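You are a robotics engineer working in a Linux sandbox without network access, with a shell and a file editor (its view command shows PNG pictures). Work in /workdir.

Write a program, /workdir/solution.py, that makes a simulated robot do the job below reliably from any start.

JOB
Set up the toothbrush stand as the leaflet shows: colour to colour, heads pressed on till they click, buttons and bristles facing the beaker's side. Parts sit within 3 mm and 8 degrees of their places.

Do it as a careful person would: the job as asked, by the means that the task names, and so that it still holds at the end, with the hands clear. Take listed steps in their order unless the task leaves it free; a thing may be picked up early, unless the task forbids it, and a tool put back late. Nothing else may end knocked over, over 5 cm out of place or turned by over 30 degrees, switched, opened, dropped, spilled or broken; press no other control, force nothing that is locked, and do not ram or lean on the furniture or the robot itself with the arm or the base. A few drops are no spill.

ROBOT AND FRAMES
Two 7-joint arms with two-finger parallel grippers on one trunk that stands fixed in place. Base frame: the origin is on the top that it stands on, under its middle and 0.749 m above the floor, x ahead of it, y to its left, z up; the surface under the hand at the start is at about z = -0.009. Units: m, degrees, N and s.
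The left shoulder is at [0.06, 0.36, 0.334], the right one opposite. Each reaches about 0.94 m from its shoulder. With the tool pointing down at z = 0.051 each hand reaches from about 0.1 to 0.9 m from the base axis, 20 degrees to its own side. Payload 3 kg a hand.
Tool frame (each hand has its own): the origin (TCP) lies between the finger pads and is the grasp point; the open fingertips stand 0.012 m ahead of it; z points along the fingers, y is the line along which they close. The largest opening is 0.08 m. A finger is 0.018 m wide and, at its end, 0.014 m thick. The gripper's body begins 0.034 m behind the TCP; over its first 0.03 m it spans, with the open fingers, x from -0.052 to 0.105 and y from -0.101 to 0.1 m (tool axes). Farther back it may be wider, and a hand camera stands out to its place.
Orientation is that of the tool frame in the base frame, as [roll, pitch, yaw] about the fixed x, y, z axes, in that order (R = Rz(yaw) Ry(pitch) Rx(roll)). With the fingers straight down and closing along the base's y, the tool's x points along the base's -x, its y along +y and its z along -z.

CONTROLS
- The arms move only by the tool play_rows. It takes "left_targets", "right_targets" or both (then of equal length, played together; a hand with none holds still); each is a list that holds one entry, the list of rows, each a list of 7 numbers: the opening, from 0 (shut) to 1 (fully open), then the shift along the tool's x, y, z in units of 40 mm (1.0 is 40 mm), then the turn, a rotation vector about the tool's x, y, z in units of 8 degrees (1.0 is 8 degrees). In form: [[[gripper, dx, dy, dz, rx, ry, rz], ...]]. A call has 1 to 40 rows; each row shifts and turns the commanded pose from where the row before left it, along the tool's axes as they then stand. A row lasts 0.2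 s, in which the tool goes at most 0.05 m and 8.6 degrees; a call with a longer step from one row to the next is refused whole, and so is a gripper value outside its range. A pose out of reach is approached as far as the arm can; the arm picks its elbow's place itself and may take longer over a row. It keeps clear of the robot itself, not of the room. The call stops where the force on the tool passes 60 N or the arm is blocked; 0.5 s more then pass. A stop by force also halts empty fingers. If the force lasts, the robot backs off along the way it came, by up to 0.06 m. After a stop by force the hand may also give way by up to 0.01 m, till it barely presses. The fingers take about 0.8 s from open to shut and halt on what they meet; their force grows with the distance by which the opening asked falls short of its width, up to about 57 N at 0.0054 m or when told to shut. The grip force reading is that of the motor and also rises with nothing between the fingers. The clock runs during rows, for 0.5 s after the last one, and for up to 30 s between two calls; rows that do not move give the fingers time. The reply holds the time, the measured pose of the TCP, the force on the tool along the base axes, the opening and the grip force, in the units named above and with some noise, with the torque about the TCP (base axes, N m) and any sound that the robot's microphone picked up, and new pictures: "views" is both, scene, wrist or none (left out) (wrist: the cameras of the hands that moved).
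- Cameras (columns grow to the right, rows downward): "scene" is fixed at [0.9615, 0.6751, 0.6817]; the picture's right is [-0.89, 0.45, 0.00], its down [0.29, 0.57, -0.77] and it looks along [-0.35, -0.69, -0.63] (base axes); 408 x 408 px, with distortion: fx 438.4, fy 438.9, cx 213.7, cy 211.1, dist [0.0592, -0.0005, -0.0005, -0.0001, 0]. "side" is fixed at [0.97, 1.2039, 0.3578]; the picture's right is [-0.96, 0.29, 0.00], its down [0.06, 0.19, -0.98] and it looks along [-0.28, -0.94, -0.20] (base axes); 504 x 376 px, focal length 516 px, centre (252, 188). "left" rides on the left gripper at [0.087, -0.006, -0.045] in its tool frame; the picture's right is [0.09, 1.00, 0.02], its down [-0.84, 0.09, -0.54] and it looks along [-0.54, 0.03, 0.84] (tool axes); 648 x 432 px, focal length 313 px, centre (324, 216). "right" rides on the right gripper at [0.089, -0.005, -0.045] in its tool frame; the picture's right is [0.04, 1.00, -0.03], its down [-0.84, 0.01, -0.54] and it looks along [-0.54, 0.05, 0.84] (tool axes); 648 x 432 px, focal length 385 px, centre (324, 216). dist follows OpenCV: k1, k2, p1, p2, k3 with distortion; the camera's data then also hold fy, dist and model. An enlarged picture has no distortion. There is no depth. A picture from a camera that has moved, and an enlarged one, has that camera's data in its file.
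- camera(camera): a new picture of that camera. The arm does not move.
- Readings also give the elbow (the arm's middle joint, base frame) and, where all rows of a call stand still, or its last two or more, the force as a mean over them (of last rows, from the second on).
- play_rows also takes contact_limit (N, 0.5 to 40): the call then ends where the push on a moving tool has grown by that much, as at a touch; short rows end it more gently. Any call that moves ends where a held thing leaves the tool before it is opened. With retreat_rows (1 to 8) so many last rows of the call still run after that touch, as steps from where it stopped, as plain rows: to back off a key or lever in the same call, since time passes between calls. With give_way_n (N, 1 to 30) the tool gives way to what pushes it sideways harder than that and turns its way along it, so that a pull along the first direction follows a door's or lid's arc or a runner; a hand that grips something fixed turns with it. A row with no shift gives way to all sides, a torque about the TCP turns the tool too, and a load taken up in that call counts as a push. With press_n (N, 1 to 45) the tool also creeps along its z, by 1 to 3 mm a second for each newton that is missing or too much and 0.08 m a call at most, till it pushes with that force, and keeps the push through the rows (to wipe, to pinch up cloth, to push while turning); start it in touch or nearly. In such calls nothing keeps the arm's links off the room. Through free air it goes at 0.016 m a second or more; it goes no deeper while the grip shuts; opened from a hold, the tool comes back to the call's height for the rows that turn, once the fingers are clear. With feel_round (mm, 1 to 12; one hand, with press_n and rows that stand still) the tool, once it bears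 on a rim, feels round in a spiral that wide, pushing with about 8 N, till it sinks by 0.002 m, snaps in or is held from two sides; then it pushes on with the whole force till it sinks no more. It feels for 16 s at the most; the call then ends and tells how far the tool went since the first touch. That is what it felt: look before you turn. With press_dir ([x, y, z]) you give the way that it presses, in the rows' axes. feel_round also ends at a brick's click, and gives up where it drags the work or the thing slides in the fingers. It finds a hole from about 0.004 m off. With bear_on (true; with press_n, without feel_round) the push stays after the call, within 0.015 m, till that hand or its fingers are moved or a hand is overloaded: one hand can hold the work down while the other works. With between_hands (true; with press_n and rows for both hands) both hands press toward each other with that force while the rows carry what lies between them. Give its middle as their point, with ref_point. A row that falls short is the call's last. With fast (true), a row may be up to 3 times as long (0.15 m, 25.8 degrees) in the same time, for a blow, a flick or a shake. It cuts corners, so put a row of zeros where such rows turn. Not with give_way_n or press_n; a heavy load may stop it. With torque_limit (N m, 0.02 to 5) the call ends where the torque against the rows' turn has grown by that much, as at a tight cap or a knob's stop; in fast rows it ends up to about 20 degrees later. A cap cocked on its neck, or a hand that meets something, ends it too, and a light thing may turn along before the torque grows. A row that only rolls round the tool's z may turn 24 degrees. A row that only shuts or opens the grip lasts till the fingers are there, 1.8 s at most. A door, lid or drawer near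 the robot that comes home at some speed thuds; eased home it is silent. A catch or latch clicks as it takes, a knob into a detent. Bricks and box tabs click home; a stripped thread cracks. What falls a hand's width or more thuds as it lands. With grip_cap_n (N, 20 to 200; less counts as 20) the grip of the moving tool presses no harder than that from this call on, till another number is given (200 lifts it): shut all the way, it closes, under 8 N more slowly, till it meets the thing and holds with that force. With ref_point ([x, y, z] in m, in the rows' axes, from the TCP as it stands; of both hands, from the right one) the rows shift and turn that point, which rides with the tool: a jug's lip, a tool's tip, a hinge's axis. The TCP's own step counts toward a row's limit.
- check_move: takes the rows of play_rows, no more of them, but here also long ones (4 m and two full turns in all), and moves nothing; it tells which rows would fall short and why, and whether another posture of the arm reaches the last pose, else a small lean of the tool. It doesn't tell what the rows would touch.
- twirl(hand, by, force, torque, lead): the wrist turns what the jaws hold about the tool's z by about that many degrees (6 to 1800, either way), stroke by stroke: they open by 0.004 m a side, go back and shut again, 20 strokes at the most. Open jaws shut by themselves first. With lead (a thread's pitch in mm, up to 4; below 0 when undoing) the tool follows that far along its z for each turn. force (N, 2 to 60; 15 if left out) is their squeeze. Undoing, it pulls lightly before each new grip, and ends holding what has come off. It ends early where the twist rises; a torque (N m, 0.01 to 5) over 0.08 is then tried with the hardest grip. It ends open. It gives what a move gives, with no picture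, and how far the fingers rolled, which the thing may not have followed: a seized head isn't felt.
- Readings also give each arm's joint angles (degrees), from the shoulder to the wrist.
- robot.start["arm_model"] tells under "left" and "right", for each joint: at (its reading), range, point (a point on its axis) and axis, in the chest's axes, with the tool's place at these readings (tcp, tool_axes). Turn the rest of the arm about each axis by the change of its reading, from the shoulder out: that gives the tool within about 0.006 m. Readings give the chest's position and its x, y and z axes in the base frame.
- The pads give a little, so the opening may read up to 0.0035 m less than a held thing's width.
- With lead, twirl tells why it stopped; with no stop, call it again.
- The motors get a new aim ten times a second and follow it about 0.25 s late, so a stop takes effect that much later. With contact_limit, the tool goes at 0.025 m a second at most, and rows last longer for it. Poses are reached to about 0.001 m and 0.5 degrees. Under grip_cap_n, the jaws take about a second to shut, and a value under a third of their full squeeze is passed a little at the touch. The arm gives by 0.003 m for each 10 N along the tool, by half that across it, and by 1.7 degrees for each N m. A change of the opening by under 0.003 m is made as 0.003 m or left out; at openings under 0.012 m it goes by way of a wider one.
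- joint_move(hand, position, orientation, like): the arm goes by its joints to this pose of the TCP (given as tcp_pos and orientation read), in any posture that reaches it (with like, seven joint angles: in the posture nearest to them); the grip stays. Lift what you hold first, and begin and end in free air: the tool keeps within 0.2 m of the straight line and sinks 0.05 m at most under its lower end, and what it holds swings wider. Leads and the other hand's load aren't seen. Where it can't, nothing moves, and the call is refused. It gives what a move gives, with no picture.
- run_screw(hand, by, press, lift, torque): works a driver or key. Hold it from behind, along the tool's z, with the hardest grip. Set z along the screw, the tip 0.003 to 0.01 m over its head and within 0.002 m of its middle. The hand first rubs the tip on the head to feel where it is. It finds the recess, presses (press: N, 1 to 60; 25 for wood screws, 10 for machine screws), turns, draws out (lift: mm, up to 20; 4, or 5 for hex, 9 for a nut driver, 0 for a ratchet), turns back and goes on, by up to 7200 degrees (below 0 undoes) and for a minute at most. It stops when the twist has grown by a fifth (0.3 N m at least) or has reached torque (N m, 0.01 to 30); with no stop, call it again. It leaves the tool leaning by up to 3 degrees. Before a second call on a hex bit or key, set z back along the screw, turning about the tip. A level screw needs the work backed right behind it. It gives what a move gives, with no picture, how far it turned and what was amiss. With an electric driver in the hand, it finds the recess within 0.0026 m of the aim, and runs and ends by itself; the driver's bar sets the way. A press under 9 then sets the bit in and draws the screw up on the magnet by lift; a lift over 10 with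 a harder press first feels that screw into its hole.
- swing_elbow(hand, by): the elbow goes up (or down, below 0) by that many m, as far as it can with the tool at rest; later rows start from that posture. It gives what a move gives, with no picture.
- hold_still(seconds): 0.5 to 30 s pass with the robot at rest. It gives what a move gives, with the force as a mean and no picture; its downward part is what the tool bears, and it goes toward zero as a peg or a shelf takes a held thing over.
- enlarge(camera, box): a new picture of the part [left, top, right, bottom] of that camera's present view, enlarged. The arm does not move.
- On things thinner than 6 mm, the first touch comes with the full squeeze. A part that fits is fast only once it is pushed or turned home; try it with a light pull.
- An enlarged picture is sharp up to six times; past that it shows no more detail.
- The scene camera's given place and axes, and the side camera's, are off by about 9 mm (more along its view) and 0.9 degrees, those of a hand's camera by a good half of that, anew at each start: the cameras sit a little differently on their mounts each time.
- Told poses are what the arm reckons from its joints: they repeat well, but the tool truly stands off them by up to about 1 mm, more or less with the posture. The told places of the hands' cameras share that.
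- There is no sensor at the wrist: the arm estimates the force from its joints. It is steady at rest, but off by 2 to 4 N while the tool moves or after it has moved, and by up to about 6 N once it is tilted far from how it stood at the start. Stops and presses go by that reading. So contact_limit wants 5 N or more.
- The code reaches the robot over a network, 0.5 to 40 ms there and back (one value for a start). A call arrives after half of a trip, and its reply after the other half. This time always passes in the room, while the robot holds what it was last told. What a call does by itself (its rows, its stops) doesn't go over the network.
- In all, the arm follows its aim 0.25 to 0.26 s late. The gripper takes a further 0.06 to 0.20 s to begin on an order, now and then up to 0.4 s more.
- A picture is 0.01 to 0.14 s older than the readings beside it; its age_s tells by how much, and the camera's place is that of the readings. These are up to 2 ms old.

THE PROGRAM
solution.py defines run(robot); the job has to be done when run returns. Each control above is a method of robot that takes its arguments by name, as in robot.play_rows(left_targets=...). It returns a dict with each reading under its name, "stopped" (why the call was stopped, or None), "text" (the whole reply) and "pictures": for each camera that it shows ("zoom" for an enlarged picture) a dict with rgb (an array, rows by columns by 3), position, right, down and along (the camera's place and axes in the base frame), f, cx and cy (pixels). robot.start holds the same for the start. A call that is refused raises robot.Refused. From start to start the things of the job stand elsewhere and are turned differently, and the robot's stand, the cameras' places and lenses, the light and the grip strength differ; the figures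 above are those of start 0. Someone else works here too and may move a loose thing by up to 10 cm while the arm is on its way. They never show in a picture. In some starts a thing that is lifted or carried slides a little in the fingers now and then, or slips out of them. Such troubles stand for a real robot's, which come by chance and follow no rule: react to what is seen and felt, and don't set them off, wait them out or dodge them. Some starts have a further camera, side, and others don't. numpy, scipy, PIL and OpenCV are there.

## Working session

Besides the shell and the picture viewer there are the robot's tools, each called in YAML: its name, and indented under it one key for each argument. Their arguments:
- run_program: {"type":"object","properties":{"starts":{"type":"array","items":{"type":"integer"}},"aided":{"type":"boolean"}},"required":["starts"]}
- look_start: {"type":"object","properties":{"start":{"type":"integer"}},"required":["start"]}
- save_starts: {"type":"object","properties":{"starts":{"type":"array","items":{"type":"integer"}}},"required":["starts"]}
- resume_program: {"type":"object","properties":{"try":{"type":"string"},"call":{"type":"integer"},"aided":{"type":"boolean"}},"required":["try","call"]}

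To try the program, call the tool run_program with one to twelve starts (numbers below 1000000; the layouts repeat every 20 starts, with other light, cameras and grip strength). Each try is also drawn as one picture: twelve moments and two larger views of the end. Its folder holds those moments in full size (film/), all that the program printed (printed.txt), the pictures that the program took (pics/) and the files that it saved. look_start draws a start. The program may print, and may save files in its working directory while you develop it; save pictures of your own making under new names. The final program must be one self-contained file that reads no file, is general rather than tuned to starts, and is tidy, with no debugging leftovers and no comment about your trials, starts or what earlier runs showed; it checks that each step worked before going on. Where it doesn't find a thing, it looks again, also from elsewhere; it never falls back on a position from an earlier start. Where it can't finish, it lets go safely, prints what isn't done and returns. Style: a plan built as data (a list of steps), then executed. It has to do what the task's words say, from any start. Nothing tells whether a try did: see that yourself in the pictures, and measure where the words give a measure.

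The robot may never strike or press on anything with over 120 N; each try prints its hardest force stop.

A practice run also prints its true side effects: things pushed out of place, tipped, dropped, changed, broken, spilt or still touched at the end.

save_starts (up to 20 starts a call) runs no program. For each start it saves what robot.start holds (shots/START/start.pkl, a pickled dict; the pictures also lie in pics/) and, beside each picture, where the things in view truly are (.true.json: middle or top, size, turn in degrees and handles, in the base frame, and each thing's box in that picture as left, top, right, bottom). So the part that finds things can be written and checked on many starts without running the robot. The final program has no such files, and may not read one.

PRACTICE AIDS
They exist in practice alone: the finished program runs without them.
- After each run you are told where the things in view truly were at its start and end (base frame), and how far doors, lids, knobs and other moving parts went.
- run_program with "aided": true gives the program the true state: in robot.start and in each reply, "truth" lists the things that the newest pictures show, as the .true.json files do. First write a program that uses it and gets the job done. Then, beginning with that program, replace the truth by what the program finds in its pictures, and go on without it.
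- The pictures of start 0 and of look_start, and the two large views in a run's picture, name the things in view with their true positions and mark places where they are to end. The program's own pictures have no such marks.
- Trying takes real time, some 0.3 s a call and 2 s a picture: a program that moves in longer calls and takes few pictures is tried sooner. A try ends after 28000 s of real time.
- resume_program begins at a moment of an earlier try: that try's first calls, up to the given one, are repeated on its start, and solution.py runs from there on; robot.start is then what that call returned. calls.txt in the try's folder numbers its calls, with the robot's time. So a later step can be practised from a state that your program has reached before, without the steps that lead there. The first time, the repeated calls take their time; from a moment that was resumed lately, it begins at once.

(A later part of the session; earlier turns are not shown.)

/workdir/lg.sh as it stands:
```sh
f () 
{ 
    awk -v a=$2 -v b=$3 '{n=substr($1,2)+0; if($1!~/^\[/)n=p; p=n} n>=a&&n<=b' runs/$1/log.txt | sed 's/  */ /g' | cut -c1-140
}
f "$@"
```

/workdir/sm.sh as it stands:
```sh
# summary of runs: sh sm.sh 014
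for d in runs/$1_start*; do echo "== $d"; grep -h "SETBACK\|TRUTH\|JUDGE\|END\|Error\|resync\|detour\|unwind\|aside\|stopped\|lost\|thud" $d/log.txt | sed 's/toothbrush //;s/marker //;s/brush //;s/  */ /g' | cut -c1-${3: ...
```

run_program:
  starts: [162,163,193,175,171,172]
  aided: true

```text
start 162: the program ran to its end; ended at 604 s after 426 calls; force stops 0; side effects: none; picture: runs/031_start162/film.png
truly, at the start (base frame, m): toothbrush stand middle [0.57, 0.012, 0.007], turned 96.0 degrees; toothbrush handle middle [0.617, -0.335, 0.075], turned 8.0 degrees; marker ring middle [0.437, 0.308, 0.0], turned 41.0 degrees; toothbrush handle middle [0.575, -0.252, 0.075], turned 71.0 degrees; marker ring middle [0.647, 0.424, -0.003], turned 84.0 degrees; toothbrush handle middle [0.524, -0.233, 0.075], turned -164.0 degrees; marker ring middle [0.579, 0.261, 0.0], turned -113.0 degrees; toothbrush handle middle [0.528, -0.386, 0.075], turned 161.0 degrees; marker ring middle [0.549, 0.354, 0.0], turned 142.0 degrees; rinsing beaker middle [0.689, -0.241, 0.036], turned -64.0 degrees; travel toothpaste middle [0.435, 0.202, 0.063], turned -146.0 degrees; brush head middle [0.534, 0.212, 0.033], turned 121.0 degrees; brush head middle [0.532, 0.248, 0.033], turned 125.0 degrees; brush head middle [0.502, 0.293, 0.033], turned 85.0 degrees; brush head middle [0.492, 0.336, 0.033], turned 138.0 degrees; brush head tray middle [0.521, 0.265, -0.001], turned 98.0 degrees
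truly, at the end (base frame, m): toothbrush stand middle [0.57, 0.012, 0.007], turned 96.0 degrees; toothbrush handle middle [0.538, -0.086, 0.08], turned 98.0 degrees; marker ring middle [0.538, -0.087, 0.133], turned 5.0 degrees; toothbrush handle middle [0.53, -0.024, 0.08], turned 96.0 degrees; marker ring middle [0.529, -0.024, 0.133], turned 46.0 degrees; toothbrush handle middle [0.524, 0.038, 0.08], turned 92.0 degrees; marker ring middle [0.524, 0.039, 0.133], turned -136.0 degrees; toothbrush handle middle [0.517, 0.101, 0.08], turned 97.0 degrees; marker ring middle [0.517, 0.102, 0.133], turned 114.0 degrees; rinsing beaker middle [0.609, -0.046, 0.05], turned -42.0 degrees; travel toothpaste middle [0.595, 0.078, 0.072], turned 96.0 degrees; brush head middle [0.54, -0.086, 0.176], turned 96.0 degrees; brush head middle [0.531, -0.023, 0.176], turned 95.0 degrees; brush head middle [0.526, 0.039, 0.176], turned 96.0 degrees; brush head middle [0.519, 0.102, 0.176], turned 96.0 degrees
Setback: the ring (orange) is not where it was.
The toothbrush stand is set up.

start 163: the program ran to its end; ended at 606 s after 427 calls; force stops 0; side effects: none; picture: runs/031_start163/film.png
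truly, at the start (base frame, m): toothbrush stand middle [0.517, -0.116, 0.005], turned 120.0 degrees; toothbrush handle middle [0.564, -0.448, 0.069], turned 144.0 degrees; marker ring middle [0.45, 0.299, -0.004], turned 51.0 degrees; toothbrush handle middle [0.531, -0.353, 0.069], turned 150.0 degrees; marker ring middle [0.417, 0.246, 0.0], turned 40.0 degrees; toothbrush handle middle [0.496, -0.461, 0.069], turned 143.0 degrees; marker ring middle [0.578, 0.304, -0.004], turned -89.0 degrees; toothbrush handle middle [0.475, -0.347, 0.069], turned 44.0 degrees; marker ring middle [0.648, 0.175, 0.0], turned -43.0 degrees; rinsing beaker middle [0.643, -0.359, 0.033], turned -151.0 degrees; travel toothpaste middle [0.568, 0.096, 0.058], turned 27.0 degrees; brush head middle [0.516, 0.097, 0.031], turned 80.0 degrees; brush head middle [0.496, 0.118, 0.031], turned 136.0 degrees; brush head middle [0.495, 0.17, 0.031], turned 76.0 degrees; brush head middle [0.507, 0.225, 0.031], turned 67.0 degrees; brush head tray middle [0.522, 0.153, 0.0], turned 83.0 degrees
truly, at the end (base frame, m): toothbrush stand middle [0.519, -0.115, 0.005], turned 120.0 degrees; toothbrush handle middle [0.528, -0.211, 0.074], turned 120.0 degrees; marker ring middle [0.527, -0.211, 0.123], turned 18.0 degrees; toothbrush handle middle [0.499, -0.162, 0.074], turned 122.0 degrees; marker ring middle [0.498, -0.162, 0.123], turned 12.0 degrees; toothbrush handle middle [0.469, -0.11, 0.074], turned 122.0 degrees; marker ring middle [0.47, -0.11, 0.123], turned -130.0 degrees; toothbrush handle middle [0.44, -0.06, 0.074], turned 119.0 degrees; marker ring middle [0.44, -0.06, 0.123], turned -74.0 degrees; rinsing beaker middle [0.575, -0.151, 0.045], turned -126.0 degrees;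 travel toothpaste middle [0.515, -0.049, 0.066], turned 120.0 degrees; brush head middle [0.442, -0.059, 0.163], turned 120.0 degrees; brush head middle [0.5, -0.161, 0.163], turned 121.0 degrees; brush head middle [0.529, -0.211, 0.163], turned 120.0 degrees; brush head middle [0.471, -0.109, 0.163], turned 120.0 degrees
The toothbrush stand is set up.

start 193: the program ran to its end; ended at 1558 s after 905 calls; force stops 0; side effects: none; picture: runs/031_start193/film.png
truly, at the start (base frame, m): toothbrush stand middle [0.471, 0.031, 0.01], turned 103.0 degrees; toothbrush handle middle [0.532, -0.158, 0.075], turned 60.0 degrees; marker ring middle [0.507, 0.299, 0.004], turned -46.0 degrees; toothbrush handle middle [0.429, -0.278, 0.075], turned -93.0 degrees; marker ring middle [0.566, 0.418, 0.005], turned 10.0 degrees; toothbrush handle middle [0.465, -0.173, 0.075], turned -155.0 degrees; marker ring middle [0.542, 0.376, 0.004], turned 70.0 degrees; toothbrush handle middle [0.542, -0.263, 0.075], turned -129.0 degrees; marker ring middle [0.405, 0.445, 0.0], turned -38.0 degrees; rinsing beaker middle [0.612, -0.282, 0.038], turned 113.0 degrees; travel toothpaste middle [0.465, 0.451, 0.059], turned 7.0 degrees; brush head middle [0.463, 0.24, 0.035], turned 87.0 degrees; brush head middle [0.445, 0.275, 0.035], turned 141.0 degrees; brush head middle [0.477, 0.312, 0.035], turned 73.0 degrees; brush head middle [0.446, 0.353, 0.035], turned 157.0 degrees; brush head tray middle [0.458, 0.298, 0.003], turned 100.0 degrees
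truly, at the end (base frame, m): toothbrush stand middle [0.472, 0.029, 0.01], turned 103.0 degrees; toothbrush handle middle [0.452, -0.066, 0.079], turned 104.0 degrees; marker ring middle [0.453, -0.065, 0.129], turned -123.0 degrees; toothbrush handle middle [0.439, -0.008, 0.079], turned 103.0 degrees; marker ring middle [0.439, -0.009, 0.129], turned 154.0 degrees; toothbrush handle middle [0.425, 0.049, 0.079], turned 100.0 degrees; marker ring middle [0.425, 0.049, 0.129], turned 64.0 degrees; toothbrush handle middle [0.413, 0.106, 0.079], turned 102.0 degrees; marker ring middle [0.412, 0.106, 0.129], turned -175.0 degrees; rinsing beaker middle [0.515, -0.021, 0.05], turned 145.0 degrees; travel toothpaste middle [0.49, 0.094, 0.071], turned -78.0 degrees; brush head middle [0.483, 0.244, 0.007], turned 98.0 degrees; brush head middle [0.582, 0.133, 0.004], turned 114.0 degrees; brush head middle [0.529, 0.582, 0.003], turned -58.0 degrees; brush head middle [0.454, -0.065, 0.169], turned 102.0 degrees; hand towel middle [0.337, -0.866, 0.404], its own corners [[0.315, -0.7, 0.262], [0.345, -1.025, 0.262], [0.364, -1.032, 0.264], [0.327, -0.713, 0.263]], 9% lying open
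Setback: the ring (orange) does not come off the tray's rim.
Setback: the fingers do not hold the head (orange) alone.
Setback: there is no room to take the head (orange).
Setback: the left arm fell short.
Setback: the left arm fell short.
Setback: the left arm fell short.
Setback: the left arm fell short.
Setback: the left arm fell short.
Setback: the left arm fell short.
Setback: the left arm fell short.
Setback: the left arm fell short.
Setback: the left arm fell short.
Setback: the left arm fell short.
Setback: the left arm fell short.
Setback: the left arm fell short.
Setback: the left arm fell short.
Setback: the left arm fell short.
Setback: the left arm fell short.
Setback: the left arm fell short.
Setback: the left arm fell short.
Setback: the left arm fell short.
Setback: the left arm fell short.
Setback: the left arm fell short.
Setback: the left arm fell short.
Setback: the left arm fell short.
Setback: the left arm fell short.
Setback: the left arm fell short.
Setback: the left arm fell short.
Setback: the left arm fell short.
Setback: the left arm fell short.
Setback: the left arm fell short.
Setback: the left arm fell short.
Not done: fit head orange
Not done: fit head purple
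Not done: fit head yellow

start 175: the program ran to its end; ended at 1177 s after 701 calls; force stops 0; side effects: none; picture: runs/031_start175/film.png
truly, at the start (base frame, m): toothbrush stand middle [0.444, -0.059, 0.014], turned 92.0 degrees; toothbrush handle middle [0.381, -0.295, 0.08], turned -41.0 degrees; marker ring middle [0.544, 0.357, 0.004], turned 45.0 degrees; toothbrush handle middle [0.458, -0.283, 0.08], turned 33.0 degrees; marker ring middle [0.537, 0.142, 0.008], turned -143.0 degrees; toothbrush handle middle [0.419, -0.407, 0.08], turned 118.0 degrees; marker ring middle [0.669, 0.217, 0.009], turned 113.0 degrees; toothbrush handle middle [0.472, -0.408, 0.08], turned 165.0 degrees; marker ring middle [0.632, 0.23, 0.008], turned -48.0 degrees; rinsing beaker middle [0.551, -0.363, 0.043], turned 153.0 degrees; travel toothpaste middle [0.441, 0.286, 0.068], turned 93.0 degrees; brush head middle [0.478, 0.172, 0.04], turned 40.0 degrees; brush head middle [0.503, 0.199, 0.04], turned 89.0 degrees; brush head middle [0.551, 0.231, 0.04], turned 12.0 degrees; brush head middle [0.54, 0.268, 0.04], turned 43.0 degrees; brush head tray middle [0.525, 0.219, 0.007], turned 69.0 degrees
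truly, at the end (base frame, m): toothbrush stand middle [0.444, -0.059, 0.014], turned 92.0 degrees; toothbrush handle middle [0.406, -0.151, 0.085], turned 91.0 degrees; marker ring middle [0.406, -0.151, 0.136], turned 26.0 degrees; toothbrush handle middle [0.403, -0.09, 0.085], turned 92.0 degrees; marker ring middle [0.403, -0.091, 0.136], turned -128.0 degrees; toothbrush handle middle [0.401, -0.03, 0.085], turned 92.0 degrees; marker ring middle [0.622, -0.02, 0.009], turned 121.0 degrees; toothbrush handle middle [0.399, 0.031, 0.085], turned 91.0 degrees; marker ring middle [0.398, 0.031, 0.136], turned -81.0 degrees; rinsing beaker middle [0.551, -0.363, 0.043], turned 153.0 degrees; travel toothpaste middle [0.418, 0.323, 0.015], turned 142.0 degrees; brush head middle [0.468, 0.206, 0.016], turned 11.0 degrees; brush head middle [0.488, 0.217, 0.011], turned -174.0 degrees; brush head middle [0.543, 0.237, 0.012], turned -19.0 degrees; brush head middle [0.551, 0.275, 0.021], turned -6.0 degrees; brush head tray middle [0.529, 0.272, 0.007], turned 50.0 degrees
Setback: the ring (purple) does not come off the tray's rim.
Setback: there is no way to take the head (teal).
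Setback: there is no room to take the head (teal).

start 171: the program ran to its end; ended at 574 s after 394 calls; force stops 0; side effects: none; picture: runs/031_start171/film.png
truly, at the start (base frame, m): toothbrush stand middle [0.458, -0.059, 0.007], turned 136.0 degrees; toothbrush handle middle [0.623, -0.245, 0.074], turned -85.0 degrees; marker ring middle [0.322, 0.348, -0.003], turned -78.0 degrees; toothbrush handle middle [0.563, -0.28, 0.074], turned -81.0 degrees; marker ring middle [0.345, 0.185, 0.001], turned -175.0 degrees; toothbrush handle middle [0.63, -0.364, 0.074], turned 75.0 degrees; marker ring middle [0.248, 0.304, -0.003], turned -74.0 degrees; toothbrush handle middle [0.67, -0.293, 0.074], turned 21.0 degrees; marker ring middle [0.308, 0.243, 0.001], turned 127.0 degrees; rinsing beaker middle [0.772, -0.282, 0.036], turned -45.0 degrees; travel toothpaste middle [0.2, 0.156, 0.062], turned 147.0 degrees; brush head middle [0.342, 0.087, 0.033], turned 141.0 degrees; brush head middle [0.338, 0.148, 0.033], turned 173.0 degrees; brush head middle [0.276, 0.208, 0.033], turned 110.0 degrees; brush head middle [0.242, 0.232, 0.033], turned 101.0 degrees; leaflet middle [0.315, -0.288, 0.125], turned 132.0 degrees
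truly, at the end (base frame, m): toothbrush stand middle [0.458, -0.059, 0.007], turned 136.0 degrees; toothbrush handle middle [0.493, -0.153, 0.078], turned 140.0 degrees; marker ring middle [0.494, -0.153, 0.13], turned -31.0 degrees; toothbrush handle middle [0.451, -0.111, 0.078], turned 136.0 degrees; marker ring middle [0.451, -0.112, 0.13], turned 157.0 degrees; toothbrush handle middle [0.408, -0.068, 0.078], turned 135.0 degrees; marker ring middle [0.407, -0.067, 0.13], turned -113.0 degrees; toothbrush handle middle [0.363, -0.025, 0.078], turned 135.0 degrees; marker ring middle [0.364, -0.024, 0.13], turned 108.0 degrees; rinsing beaker middle [0.524, -0.079, 0.049], turned 58.0 degrees; travel toothpaste middle [0.437, 0.006, 0.07], turned 135.0 degrees; brush head middle [0.495, -0.152, 0.171], turned 134.0 degrees; brush head middle [0.452, -0.11, 0.172], turned 131.0 degrees; brush head middle [0.365, -0.024, 0.171], turned 135.0 degrees; brush head middle [0.409, -0.066, 0.171], turned 136.0 degrees; leaflet middle [0.315, -0.288, 0.125], turned 132.0 degrees
The toothbrush stand is set up.

start 172: the program ran to its end; ended at 844 s after 605 calls; force stops 0; side effects: none; picture: runs/031_start172/film.png
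truly, at the start (base frame, m): toothbrush stand middle [0.476, 0.005, 0.012], turned 97.0 degrees; toothbrush handle middle [0.479, -0.363, 0.074], turned 150.0 degrees; marker ring middle [0.459, 0.363, 0.007], turned 60.0 degrees; toothbrush handle middle [0.447, -0.234, 0.074], turned -96.0 degrees; marker ring middle [0.39, 0.415, 0.003], turned 136.0 degrees; toothbrush handle middle [0.518, -0.349, 0.074], turned 59.0 degrees; marker ring middle [0.476, 0.33, 0.007], turned -24.0 degrees; toothbrush handle middle [0.527, -0.259, 0.074], turned -55.0 degrees; marker ring middle [0.467, 0.243, 0.007], turned -6.0 degrees; rinsing beaker middle [0.624, -0.322, 0.039], turned 99.0 degrees; travel toothpaste middle [0.511, 0.316, 0.013], turned 20.0 degrees; brush head middle [0.505, 0.222, 0.037], turned 104.0 degrees; brush head middle [0.501, 0.26, 0.037], turned 144.0 degrees; brush head middle [0.481, 0.308, 0.037], turned 92.0 degrees; brush head middle [0.44, 0.336, 0.037], turned 110.0 degrees; handle tray middle [0.548, -0.29, 0.004], turned 98.0 degrees
truly, at the end (base frame, m): toothbrush stand middle [0.476, 0.005, 0.012], turned 98.0 degrees; toothbrush handle middle [0.448, -0.084, 0.078], turned 99.0 degrees; marker ring middle [0.447, -0.084, 0.126], turned 14.0 degrees; toothbrush handle middle [0.441, -0.028, 0.078], turned 98.0 degrees; marker ring middle [0.44, -0.028, 0.126], turned 122.0 degrees; toothbrush handle middle [0.433, 0.028, 0.078], turned 97.0 degrees; marker ring middle [0.434, 0.028, 0.126], turned -61.0 degrees; toothbrush handle middle [0.426, 0.084, 0.078], turned 98.0 degrees; marker ring middle [0.426, 0.085, 0.126], turned 94.0 degrees; rinsing beaker middle [0.512, -0.048, 0.051], turned 141.0 degrees; travel toothpaste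 middle [0.497, 0.065, 0.071], turned -76.0 degrees; brush head middle [0.45, -0.084, 0.164], turned 97.0 degrees; brush head middle [0.427, 0.085, 0.164], turned 98.0 degrees; brush head middle [0.442, -0.028, 0.164], turned 97.0 degrees; brush head middle [0.435, 0.028, 0.164], turned 97.0 degrees; hand towel middle [0.359, -0.896, 0.407], its own corners [[0.343, -0.73, 0.265], [0.361, -1.055, 0.265], [0.379, -1.063, 0.267], [0.354, -0.742, 0.266]], 9% lying open
Setback: the right arm stopped in row 4 (right hand): the held thing left the tool; the commanded pose is now the measured one.
Setback: the left arm fell short.
The toothbrush stand is set up.
```

```bash
cd /workdir; sh sm.sh 031 12 140 | grep -v "as much as\|unwind"
```

```text
== runs/031_start162
[134 p38] TRUTH in hand [-0.7 -0.2 3.8] yaw -5 tilt 1
[186 p48] SETBACK the ring (orange) is not where it was
 TRUTH off by 119: ring [0.647, 0.424, -0.003] 84.0 0
[241 p59] setting aside head (yellow) False
[423 p85] JUDGE [1.6 4. ] []
[423 p85] END cpu 47 rss 378 []
== runs/031_start163
[228 p55] TRUTH moved ring [0.417, 0.246, 0.0] 40.0 -> [0.426, 0.228, 0.0] 43.0 0
 TRUTH off by 4: ring [0.426, 0.228, 0.0] 43.0 0
[326 p67] setting aside tube False
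[424 p81] JUDGE [1.6 2. ] []
[424 p81] END cpu 39 rss 378 []
== runs/031_start171
[97 p32] TRUTH in hand [0.9 0.7 2.4] yaw 4 tilt 0
[218 p52] TRUTH in hand [1.2 0.2 2.1] yaw 0 tilt 4
[290 p61] TRUTH in hand [ 0.1 -0.9 1.1] yaw -4 tilt 1
[391 p76] JUDGE [2. 5.] []
[391 p76] END cpu 34 rss 378 []
== runs/031_start172
[133 p42] TRUTH in hand [-0.1 -0.4 2.7] yaw -3 tilt 0
[147 p44] stopped stopped in row 4 (right hand): the held thing left the tool; the commanded pose is now the measured one
[147 p44] SETBACK the right arm stopped in row 4 (right hand): the held thing left the tool; the commanded pose is now the measured one
[152 p45] TRUTH in hand [-0.6 -0.5 5.1] yaw -0 tilt 0
 TRUTH off by 5: handle [0.5, -0.471, 0.105] 30.0 0
[259 p63] setting aside head (teal) False
[290 p66] setting aside head (yellow) False
[315 p69] setting aside tube True
[326 p71] TRUTH moved head [0.501, 0.26, 0.037] 144.0 -> [0.533, 0.287, 0.01] 128.0 87
 TRUTH off by 51: head [0.533, 0.287, 0.01] 128.0 87
[342 p75] lost head (purple)
[602 p113] JUDGE [2.4 6. ] []
[602 p113] END cpu 76 rss 378 []
== runs/031_start175
[227 p54] TRUTH in hand [ 2.4 -0.2 -0.2] yaw -0 tilt 0
[238 p56] setting aside ring (purple) False
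[259 p57] SETBACK the ring (purple) does not come off the tray's rim
 TRUTH off by 351: ring [0.669, 0.217, 0.009] 113.0 0
[263 p58] TRUTH moved head tray [0.525, 0.219, 0.007] 69.0 -> [0.529, 0.272, 0.007] 50.0 0
[263 p58] TRUTH moved travel toothpaste [0.441, 0.286, 0.068] 93.0 -> [0.418, 0.323, 0.015] 142.0 95
[263 p58] TRUTH moved head [0.478, 0.172, 0.04] 40.0 -> [0.468, 0.206, 0.016] 11.0 79
[263 p58] TRUTH moved head [0.503, 0.199, 0.04] 89.0 -> [0.488, 0.217, 0.011] -174.0 93
[263 p58] TRUTH moved head [0.551, 0.231, 0.04] 12.0 -> [0.543, 0.237, 0.012] -19.0 85
[263 p58] TRUTH moved head [0.54, 0.268, 0.04] 43.0 -> [0.551, 0.275, 0.021] -6.0 71
[699 p181] ABORT END
[699 p181] JUDGE [397.3 90. ] ['ring (purple) [ 220.9 10.1 -127.5] y0 t90', 'head (teal) [ 61.1 357.5 -162.2] y81 t79', 'head (orange) [ 63.
[699 p181] END cpu 134 rss 375 ['ring (purple)', 'head (teal)', 'head (orange)', 'head (purple)', 'head (yellow)', 'beaker', 'tube']
== runs/031_start193
[223 p53] setting aside head (purple) False
[242 p56] setting aside ring (orange) False
[274 p57] SETBACK the ring (orange) does not come off the tray's rim
 TRUTH off by 368: ring [0.566, 0.418, 0.005] 10.0 0
[278 p58] TRUTH moved head [0.463, 0.24, 0.035] 87.0 -> [0.476, 0.22, 0.007] 90.0 90
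[278 p58] TRUTH moved head [0.445, 0.275, 0.035] 141.0 -> [0.444, 0.251, 0.007] 58.0 93
[278 p58] TRUTH moved head [0.477, 0.312, 0.035] 73.0 -> [0.479, 0.297, 0.007] 48.0 93
[278 p58] TRUTH moved handle [0.45, -0.064, 0.079] 104.0 -> [0.452, -0.066, 0.079] 104.0 0
[278 p58] TRUTH moved handle [0.437, -0.006, 0.079] 103.0 -> [0.439, -0.008, 0.079] 103.0 0
[278 p58] TRUTH moved ring [0.566, 0.418, 0.005] 10.0 -> [0.572, 0.415, 0.006] 110.0 90
[281 p59] TRUTH moved head tray [0.458, 0.298, 0.003] 100.0 -> [0.472, 0.283, 0.003] 109.0 0
[902 p147] JUDGE [176. 3.] ['head (orange) [ 13.5 -56.5 0.2] y1 t0', 'head (purple) [ 26.8 -113.9 0.2] y1 t0', 'head (yellow) [ 40. -171.4 0
[902 p147] END cpu 128 rss 382 ['head (orange)', 'head (purple)', 'head (yellow)']
```

```bash
cd /workdir && bash lg.sh 031_start193 242 275; bash lg.sh 031_start175 238 260; for r in 023_start133 024_start133 025_start135; do echo $r; grep -h "pick ring\|gripped\|levered\|trial\|stopped" runs/$r/log.txt | sed 's/  */ /g' | cut -c1-120 | head -12; done
```

```text
[242 p56] setting aside ring (orange) False
[245 p57] look ring (orange) 0.97 1.36 [-0.1 0.5 -1.1] [ 1.1 0.5 -0. ]
[246 p57] pick ring (orange) left 2.4 [566.4 417.9 15.3] lean 0 turn 115 open 27.8
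[250 p57] gripped 18.9 of 20.8 0.0 
[254 p57] levered [566.2 417.4 14.6] [ 2.5 -0.7 10.9] [-0.29, 1.26, 0.13] 0.0196
[257 p57] trial False 0.0013000000000000008 0.0192
[265 p57] levered [568.6 417.1 15.6] [ 1.4 -1.3 13.1] [-0.11, 0.52, 0.3] 0.0192
[268 p57] trial False 0.0022000000000000006 0.0189
[274 p57] SETBACK the ring (orange) does not come off the tray's rim
 TRUTH off by 368: marker ring [0.566, 0.418, 0.005] 10.0 0
[275 p57] STEP fit ring orange 2 479.4 233.6
[238 p56] setting aside ring (purple) False
[241 p57] look ring (purple) 0.96 1.35 [-0.5 0.3 0.9] [-0.5 0.5 0. ]
[242 p57] pick ring (purple) left 2.2 [669.3 217.3 18.3] lean 0 turn -133 open 28.4
[246 p57] gripped 19.1 of 21.4 0.0 
[250 p57] levered [669.7 219.1 18.1] [-0.9 0.5 11.9] [0.5, 0.8, 0.13] 0.0196
[253 p57] trial False 0.0026999999999999975 0.0196
[259 p57] SETBACK the ring (purple) does not come off the tray's rim
 TRUTH off by 351: marker ring [0.669, 0.217, 0.009] 113.0 0
[260 p57] STEP fit ring purple 1 450.7 322.4
023_start133
024_start133
[16 p3] gripped 7.0 of 7.7 0.0 
[22 p4] stopped stopped in row 9 (left hand): the force on the tool changed by as much as was asked; the commanded pose 
[30 p6] pick ring (orange) left 2.6 [566.5 417.2 14.8] lean 0 turn 115 open 27.8
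[34 p6] gripped 19.5 of 20.8 0.0 
[38 p6] levered [566.5 416.3 14.5] [-0.2 -0.7 12.3] [-0.41, 1.17, -0.02] 0.0203
[41 p6] trial 0.0 [-0.3 -0.5 0.7] 0.0203
[49 p6] levered [567.3 417.3 15.8] [-1.7 1. 13.2] [-0.17, 0.5, 0.05] 0.0203
[51 p6] stopped stopped in row 15 (left hand): the held thing left the tool; the commanded pose is now the measured one
[52 p6] trial 7.2 [-0.5 0.4 -0.1] 0.0
[76 p15] pick ring (orange) left 1.7 [591.8 423.6 18.1] lean 0 turn 109 open 28.0
[80 p15] gripped 20.3 of 21.0 0.0 
[84 p15] levered [591.6 422.4 15.9] [ 0.2 0.7 11.6] [-0.27, 0.56, -0.09] 0.0203
025_start135
[7 p3] pick ring (purple) left 1.5 [669.2 217.4 18.3] lean 0 turn -133 open 28.4
[10 p3] stopped stopped in row 4 (left hand): the force on the tool changed by as much as was asked; the commanded pose 
[11 p3] gripped 19.4 of 21.4 0.0 
[15 p3] levered [669.4 218.3 18. ] [-4.7 -0.8 12.2] [0.5, 0.53, 0.01] 0.0198
[18 p3] trial 0.0 [-1.2 0.5 -2.2] 0.0198
[26 p3] levered [670.8 217. 19.1] [-1.2 -0.1 11.3] [0.41, -0.01, 0.29] 0.0198
[29 p3] trial 4.5 [-3.7 -0.9 -0.1] 0.0198
[58 p10] pick ring (purple) left 1.0 [652. 366.8 13.8] lean 0 turn 176 open 28.5
[61 p10] gripped 20.1 of 21.5 0.0 
```

```bash
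cd /workdir && n=$(grep -n "fell short" runs/031_start193/log.txt | head -1 | cut -d: -f1); sed -n "$((n-12)),$((n+22))p" runs/031_start193/log.txt | sed 's/  */ /g' | cut -c1-150; echo; n=$(grep -n "fell short" runs/031_start172/log.txt | head -1 | cut -d: -f1); sed -n "$((n-8)),$((n+5))p" runs/031_start172/log.txt | sed 's/  */ /g' | cut -c1-150; bash lg.sh 031_start172 315 330
```

```text
[570 p132] head (purple) 0.62 0.52 [387.7 127.4 29.5] -0.05
[571 p133] closer 0.31 [386.9 124.1 31.9] -0.06
[583 p137] tray 0.93 [ 530.9 -224.2 5.6]
[583 p137] follow stand 0.99 [-0.1 -0.4 0. ] [ 0. -0. 0.]
[583 p137] head (purple) 0.68 0.40 [466.1 -89.3 -3.8] 1.0
[584 p138] head (purple) 0.68 0.04 [386.9 88. -2. ] 1.0
[584 p138] head (purple) 0.88 0.84 [614.4 146.5 5.7] -0.04
[585 p139] closer 0.81 [614.8 146.4 5.4] -0.08
[585 p139] STEP fit head orange 7 945.2 233.6
[587 p139] setting aside head (orange) False
[588 p139] detour [-14.7 -7. 49. 120. -6.1 72.7 -52.6]
[592 p139] resync [ -33.8 -18.6 -143.8] [ -5.6 4.8 -96.3] [ 61.1 -79.9 -80.8 146.4 -89.9 77.2 -208.8]
[592 p139] SETBACK the left arm fell short
 TRUTH off by 4: brush head [0.529, 0.582, 0.003] -58.0 90
[593 p139] STEP fit head orange 8 963.2 233.6
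[595 p139] setting aside head (orange) False
[596 p139] detour [ 68.7 -98.5 -69. 143.9 -91.9 100.5 -208.5]
[598 p139] unwind [ 70.8 -98.6 -65. 142.1 -89.4 103.5 -208.4]
[601 p139] resync [ -33.7 -17.5 -142.6] [ -5.8 4.8 -96.5] [ 61.5 -82.2 -80.7 146.3 -91.1 79.4 -208.7]
[601 p139] SETBACK the left arm fell short
[602 p139] STEP fit head orange 9 981.8 233.6
[604 p139] setting aside head (orange) False
[605 p139] detour [ 68.3 -98.7 -69.3 144.1 -92.2 100.3 -208.7]
[607 p139] unwind [ 70.6 -98.7 -64.9 142.1 -89.5 103.4 -208.6]
[610 p139] resync [ -32. -19.8 -141.5] [ -5.7 4.9 -96.4] [ 60.4 -74.6 -81.6 146.5 -87.8 72.3 -208.5]
[610 p139] SETBACK the left arm fell short
[611 p139] STEP fit head orange 10 999.9 233.6
[613 p139] setting aside head (orange) False
[614 p139] detour [ 68.5 -98.8 -69.4 144. -92.1 100.3 -208.7]
[616 p139] unwind [ 70.9 -98.7 -65. 141.9 -89.3 103.5 -208.6]
[619 p139] resync [ -32.5 -16.8 -142.5] [ -5.7 4.7 -96.4] [ 60.3 -76. -81.3 146.6 -88.4 73.6 -208.8]
[619 p139] SETBACK the left arm fell short
[620 p139] STEP fit head orange 11 1017.9 233.6
[622 p139] setting aside head (orange) False
[623 p139] detour [ 68.3 -98.7 -69.2 144. -92.2 100.5 -208.9]

[540 p106] lowered [-0. 0.2 -0.1] [-0.2 -0.7 2.2]
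[543 p107] look beaker 0.95 1.08 [-0.7 -1.1 -0.3] [-0. 0.1 0.3]
[543 p107] sits beaker [-0.9 -0.8 -0.4] 0.0 0.2
[543 p107] STEP fit tube None 0 729.7 757.8
[543 p107] sits tube [237.9 449.7 6.4] -27.6 96.9
[553 p108] look tube 0.99 1.17 [-0.5 0. -1.4] [-0. -0.1 1.2]
[566 p108] detour [-129.7 -44.9 125.4 133.2 125.6 23. 90. ]
[570 p108] resync [ -6.6 0.4 -105.1] [ -5.2 4.8 -95.3] [ 73.6 -63.5 -91.3 141.1 -87.3 59.2 -209.1]
[570 p108] SETBACK the left arm fell short
[571 p108] resync [-2.6 12.1 46.4] [ 0.7 -0.1 -1. ] [ 72.6 -62.9 -89.5 141.3 -86.3 59.4 -208.5]
[571 p108] STEP fit tube None 1 791.9 764.9
[571 p108] sits tube [237.3 449.8 6.5] -33.1 96.9
[574 p108] detour [ 72.6 -62.9 -89.5 141.3 -86.3 59.4 -208.5]
[576 p108] resync [-1.5 25.2 83.5] [ 0. -0.1 -0.5] [ 72.7 -76.9 -82.8 140.9 -89.7 74.7 -208.8]
[315 p69] setting aside tube True
[318 p70] look tube 0.96 0.61 [ 2.2 1.3 -3.7] [-1.1 1.7 3.2]
[319 p70] pick tube left 3.2 [514.7 306.9 19.1] lean 18 turn 4 open 44.3
[322 p70] gripped 35.6 of 36.6 0.0 
[326 p71] TRUTH moved brush head [0.501, 0.26, 0.037] 144.0 -> [0.533, 0.287, 0.01] 128.0 87
[326 p71] in hand 0.97 [-1.6 -0.1 1.2] [-0.1 1.4 -0.5] w 35.3
 TRUTH off by 51: brush head [0.533, 0.287, 0.01] 128.0 87
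```

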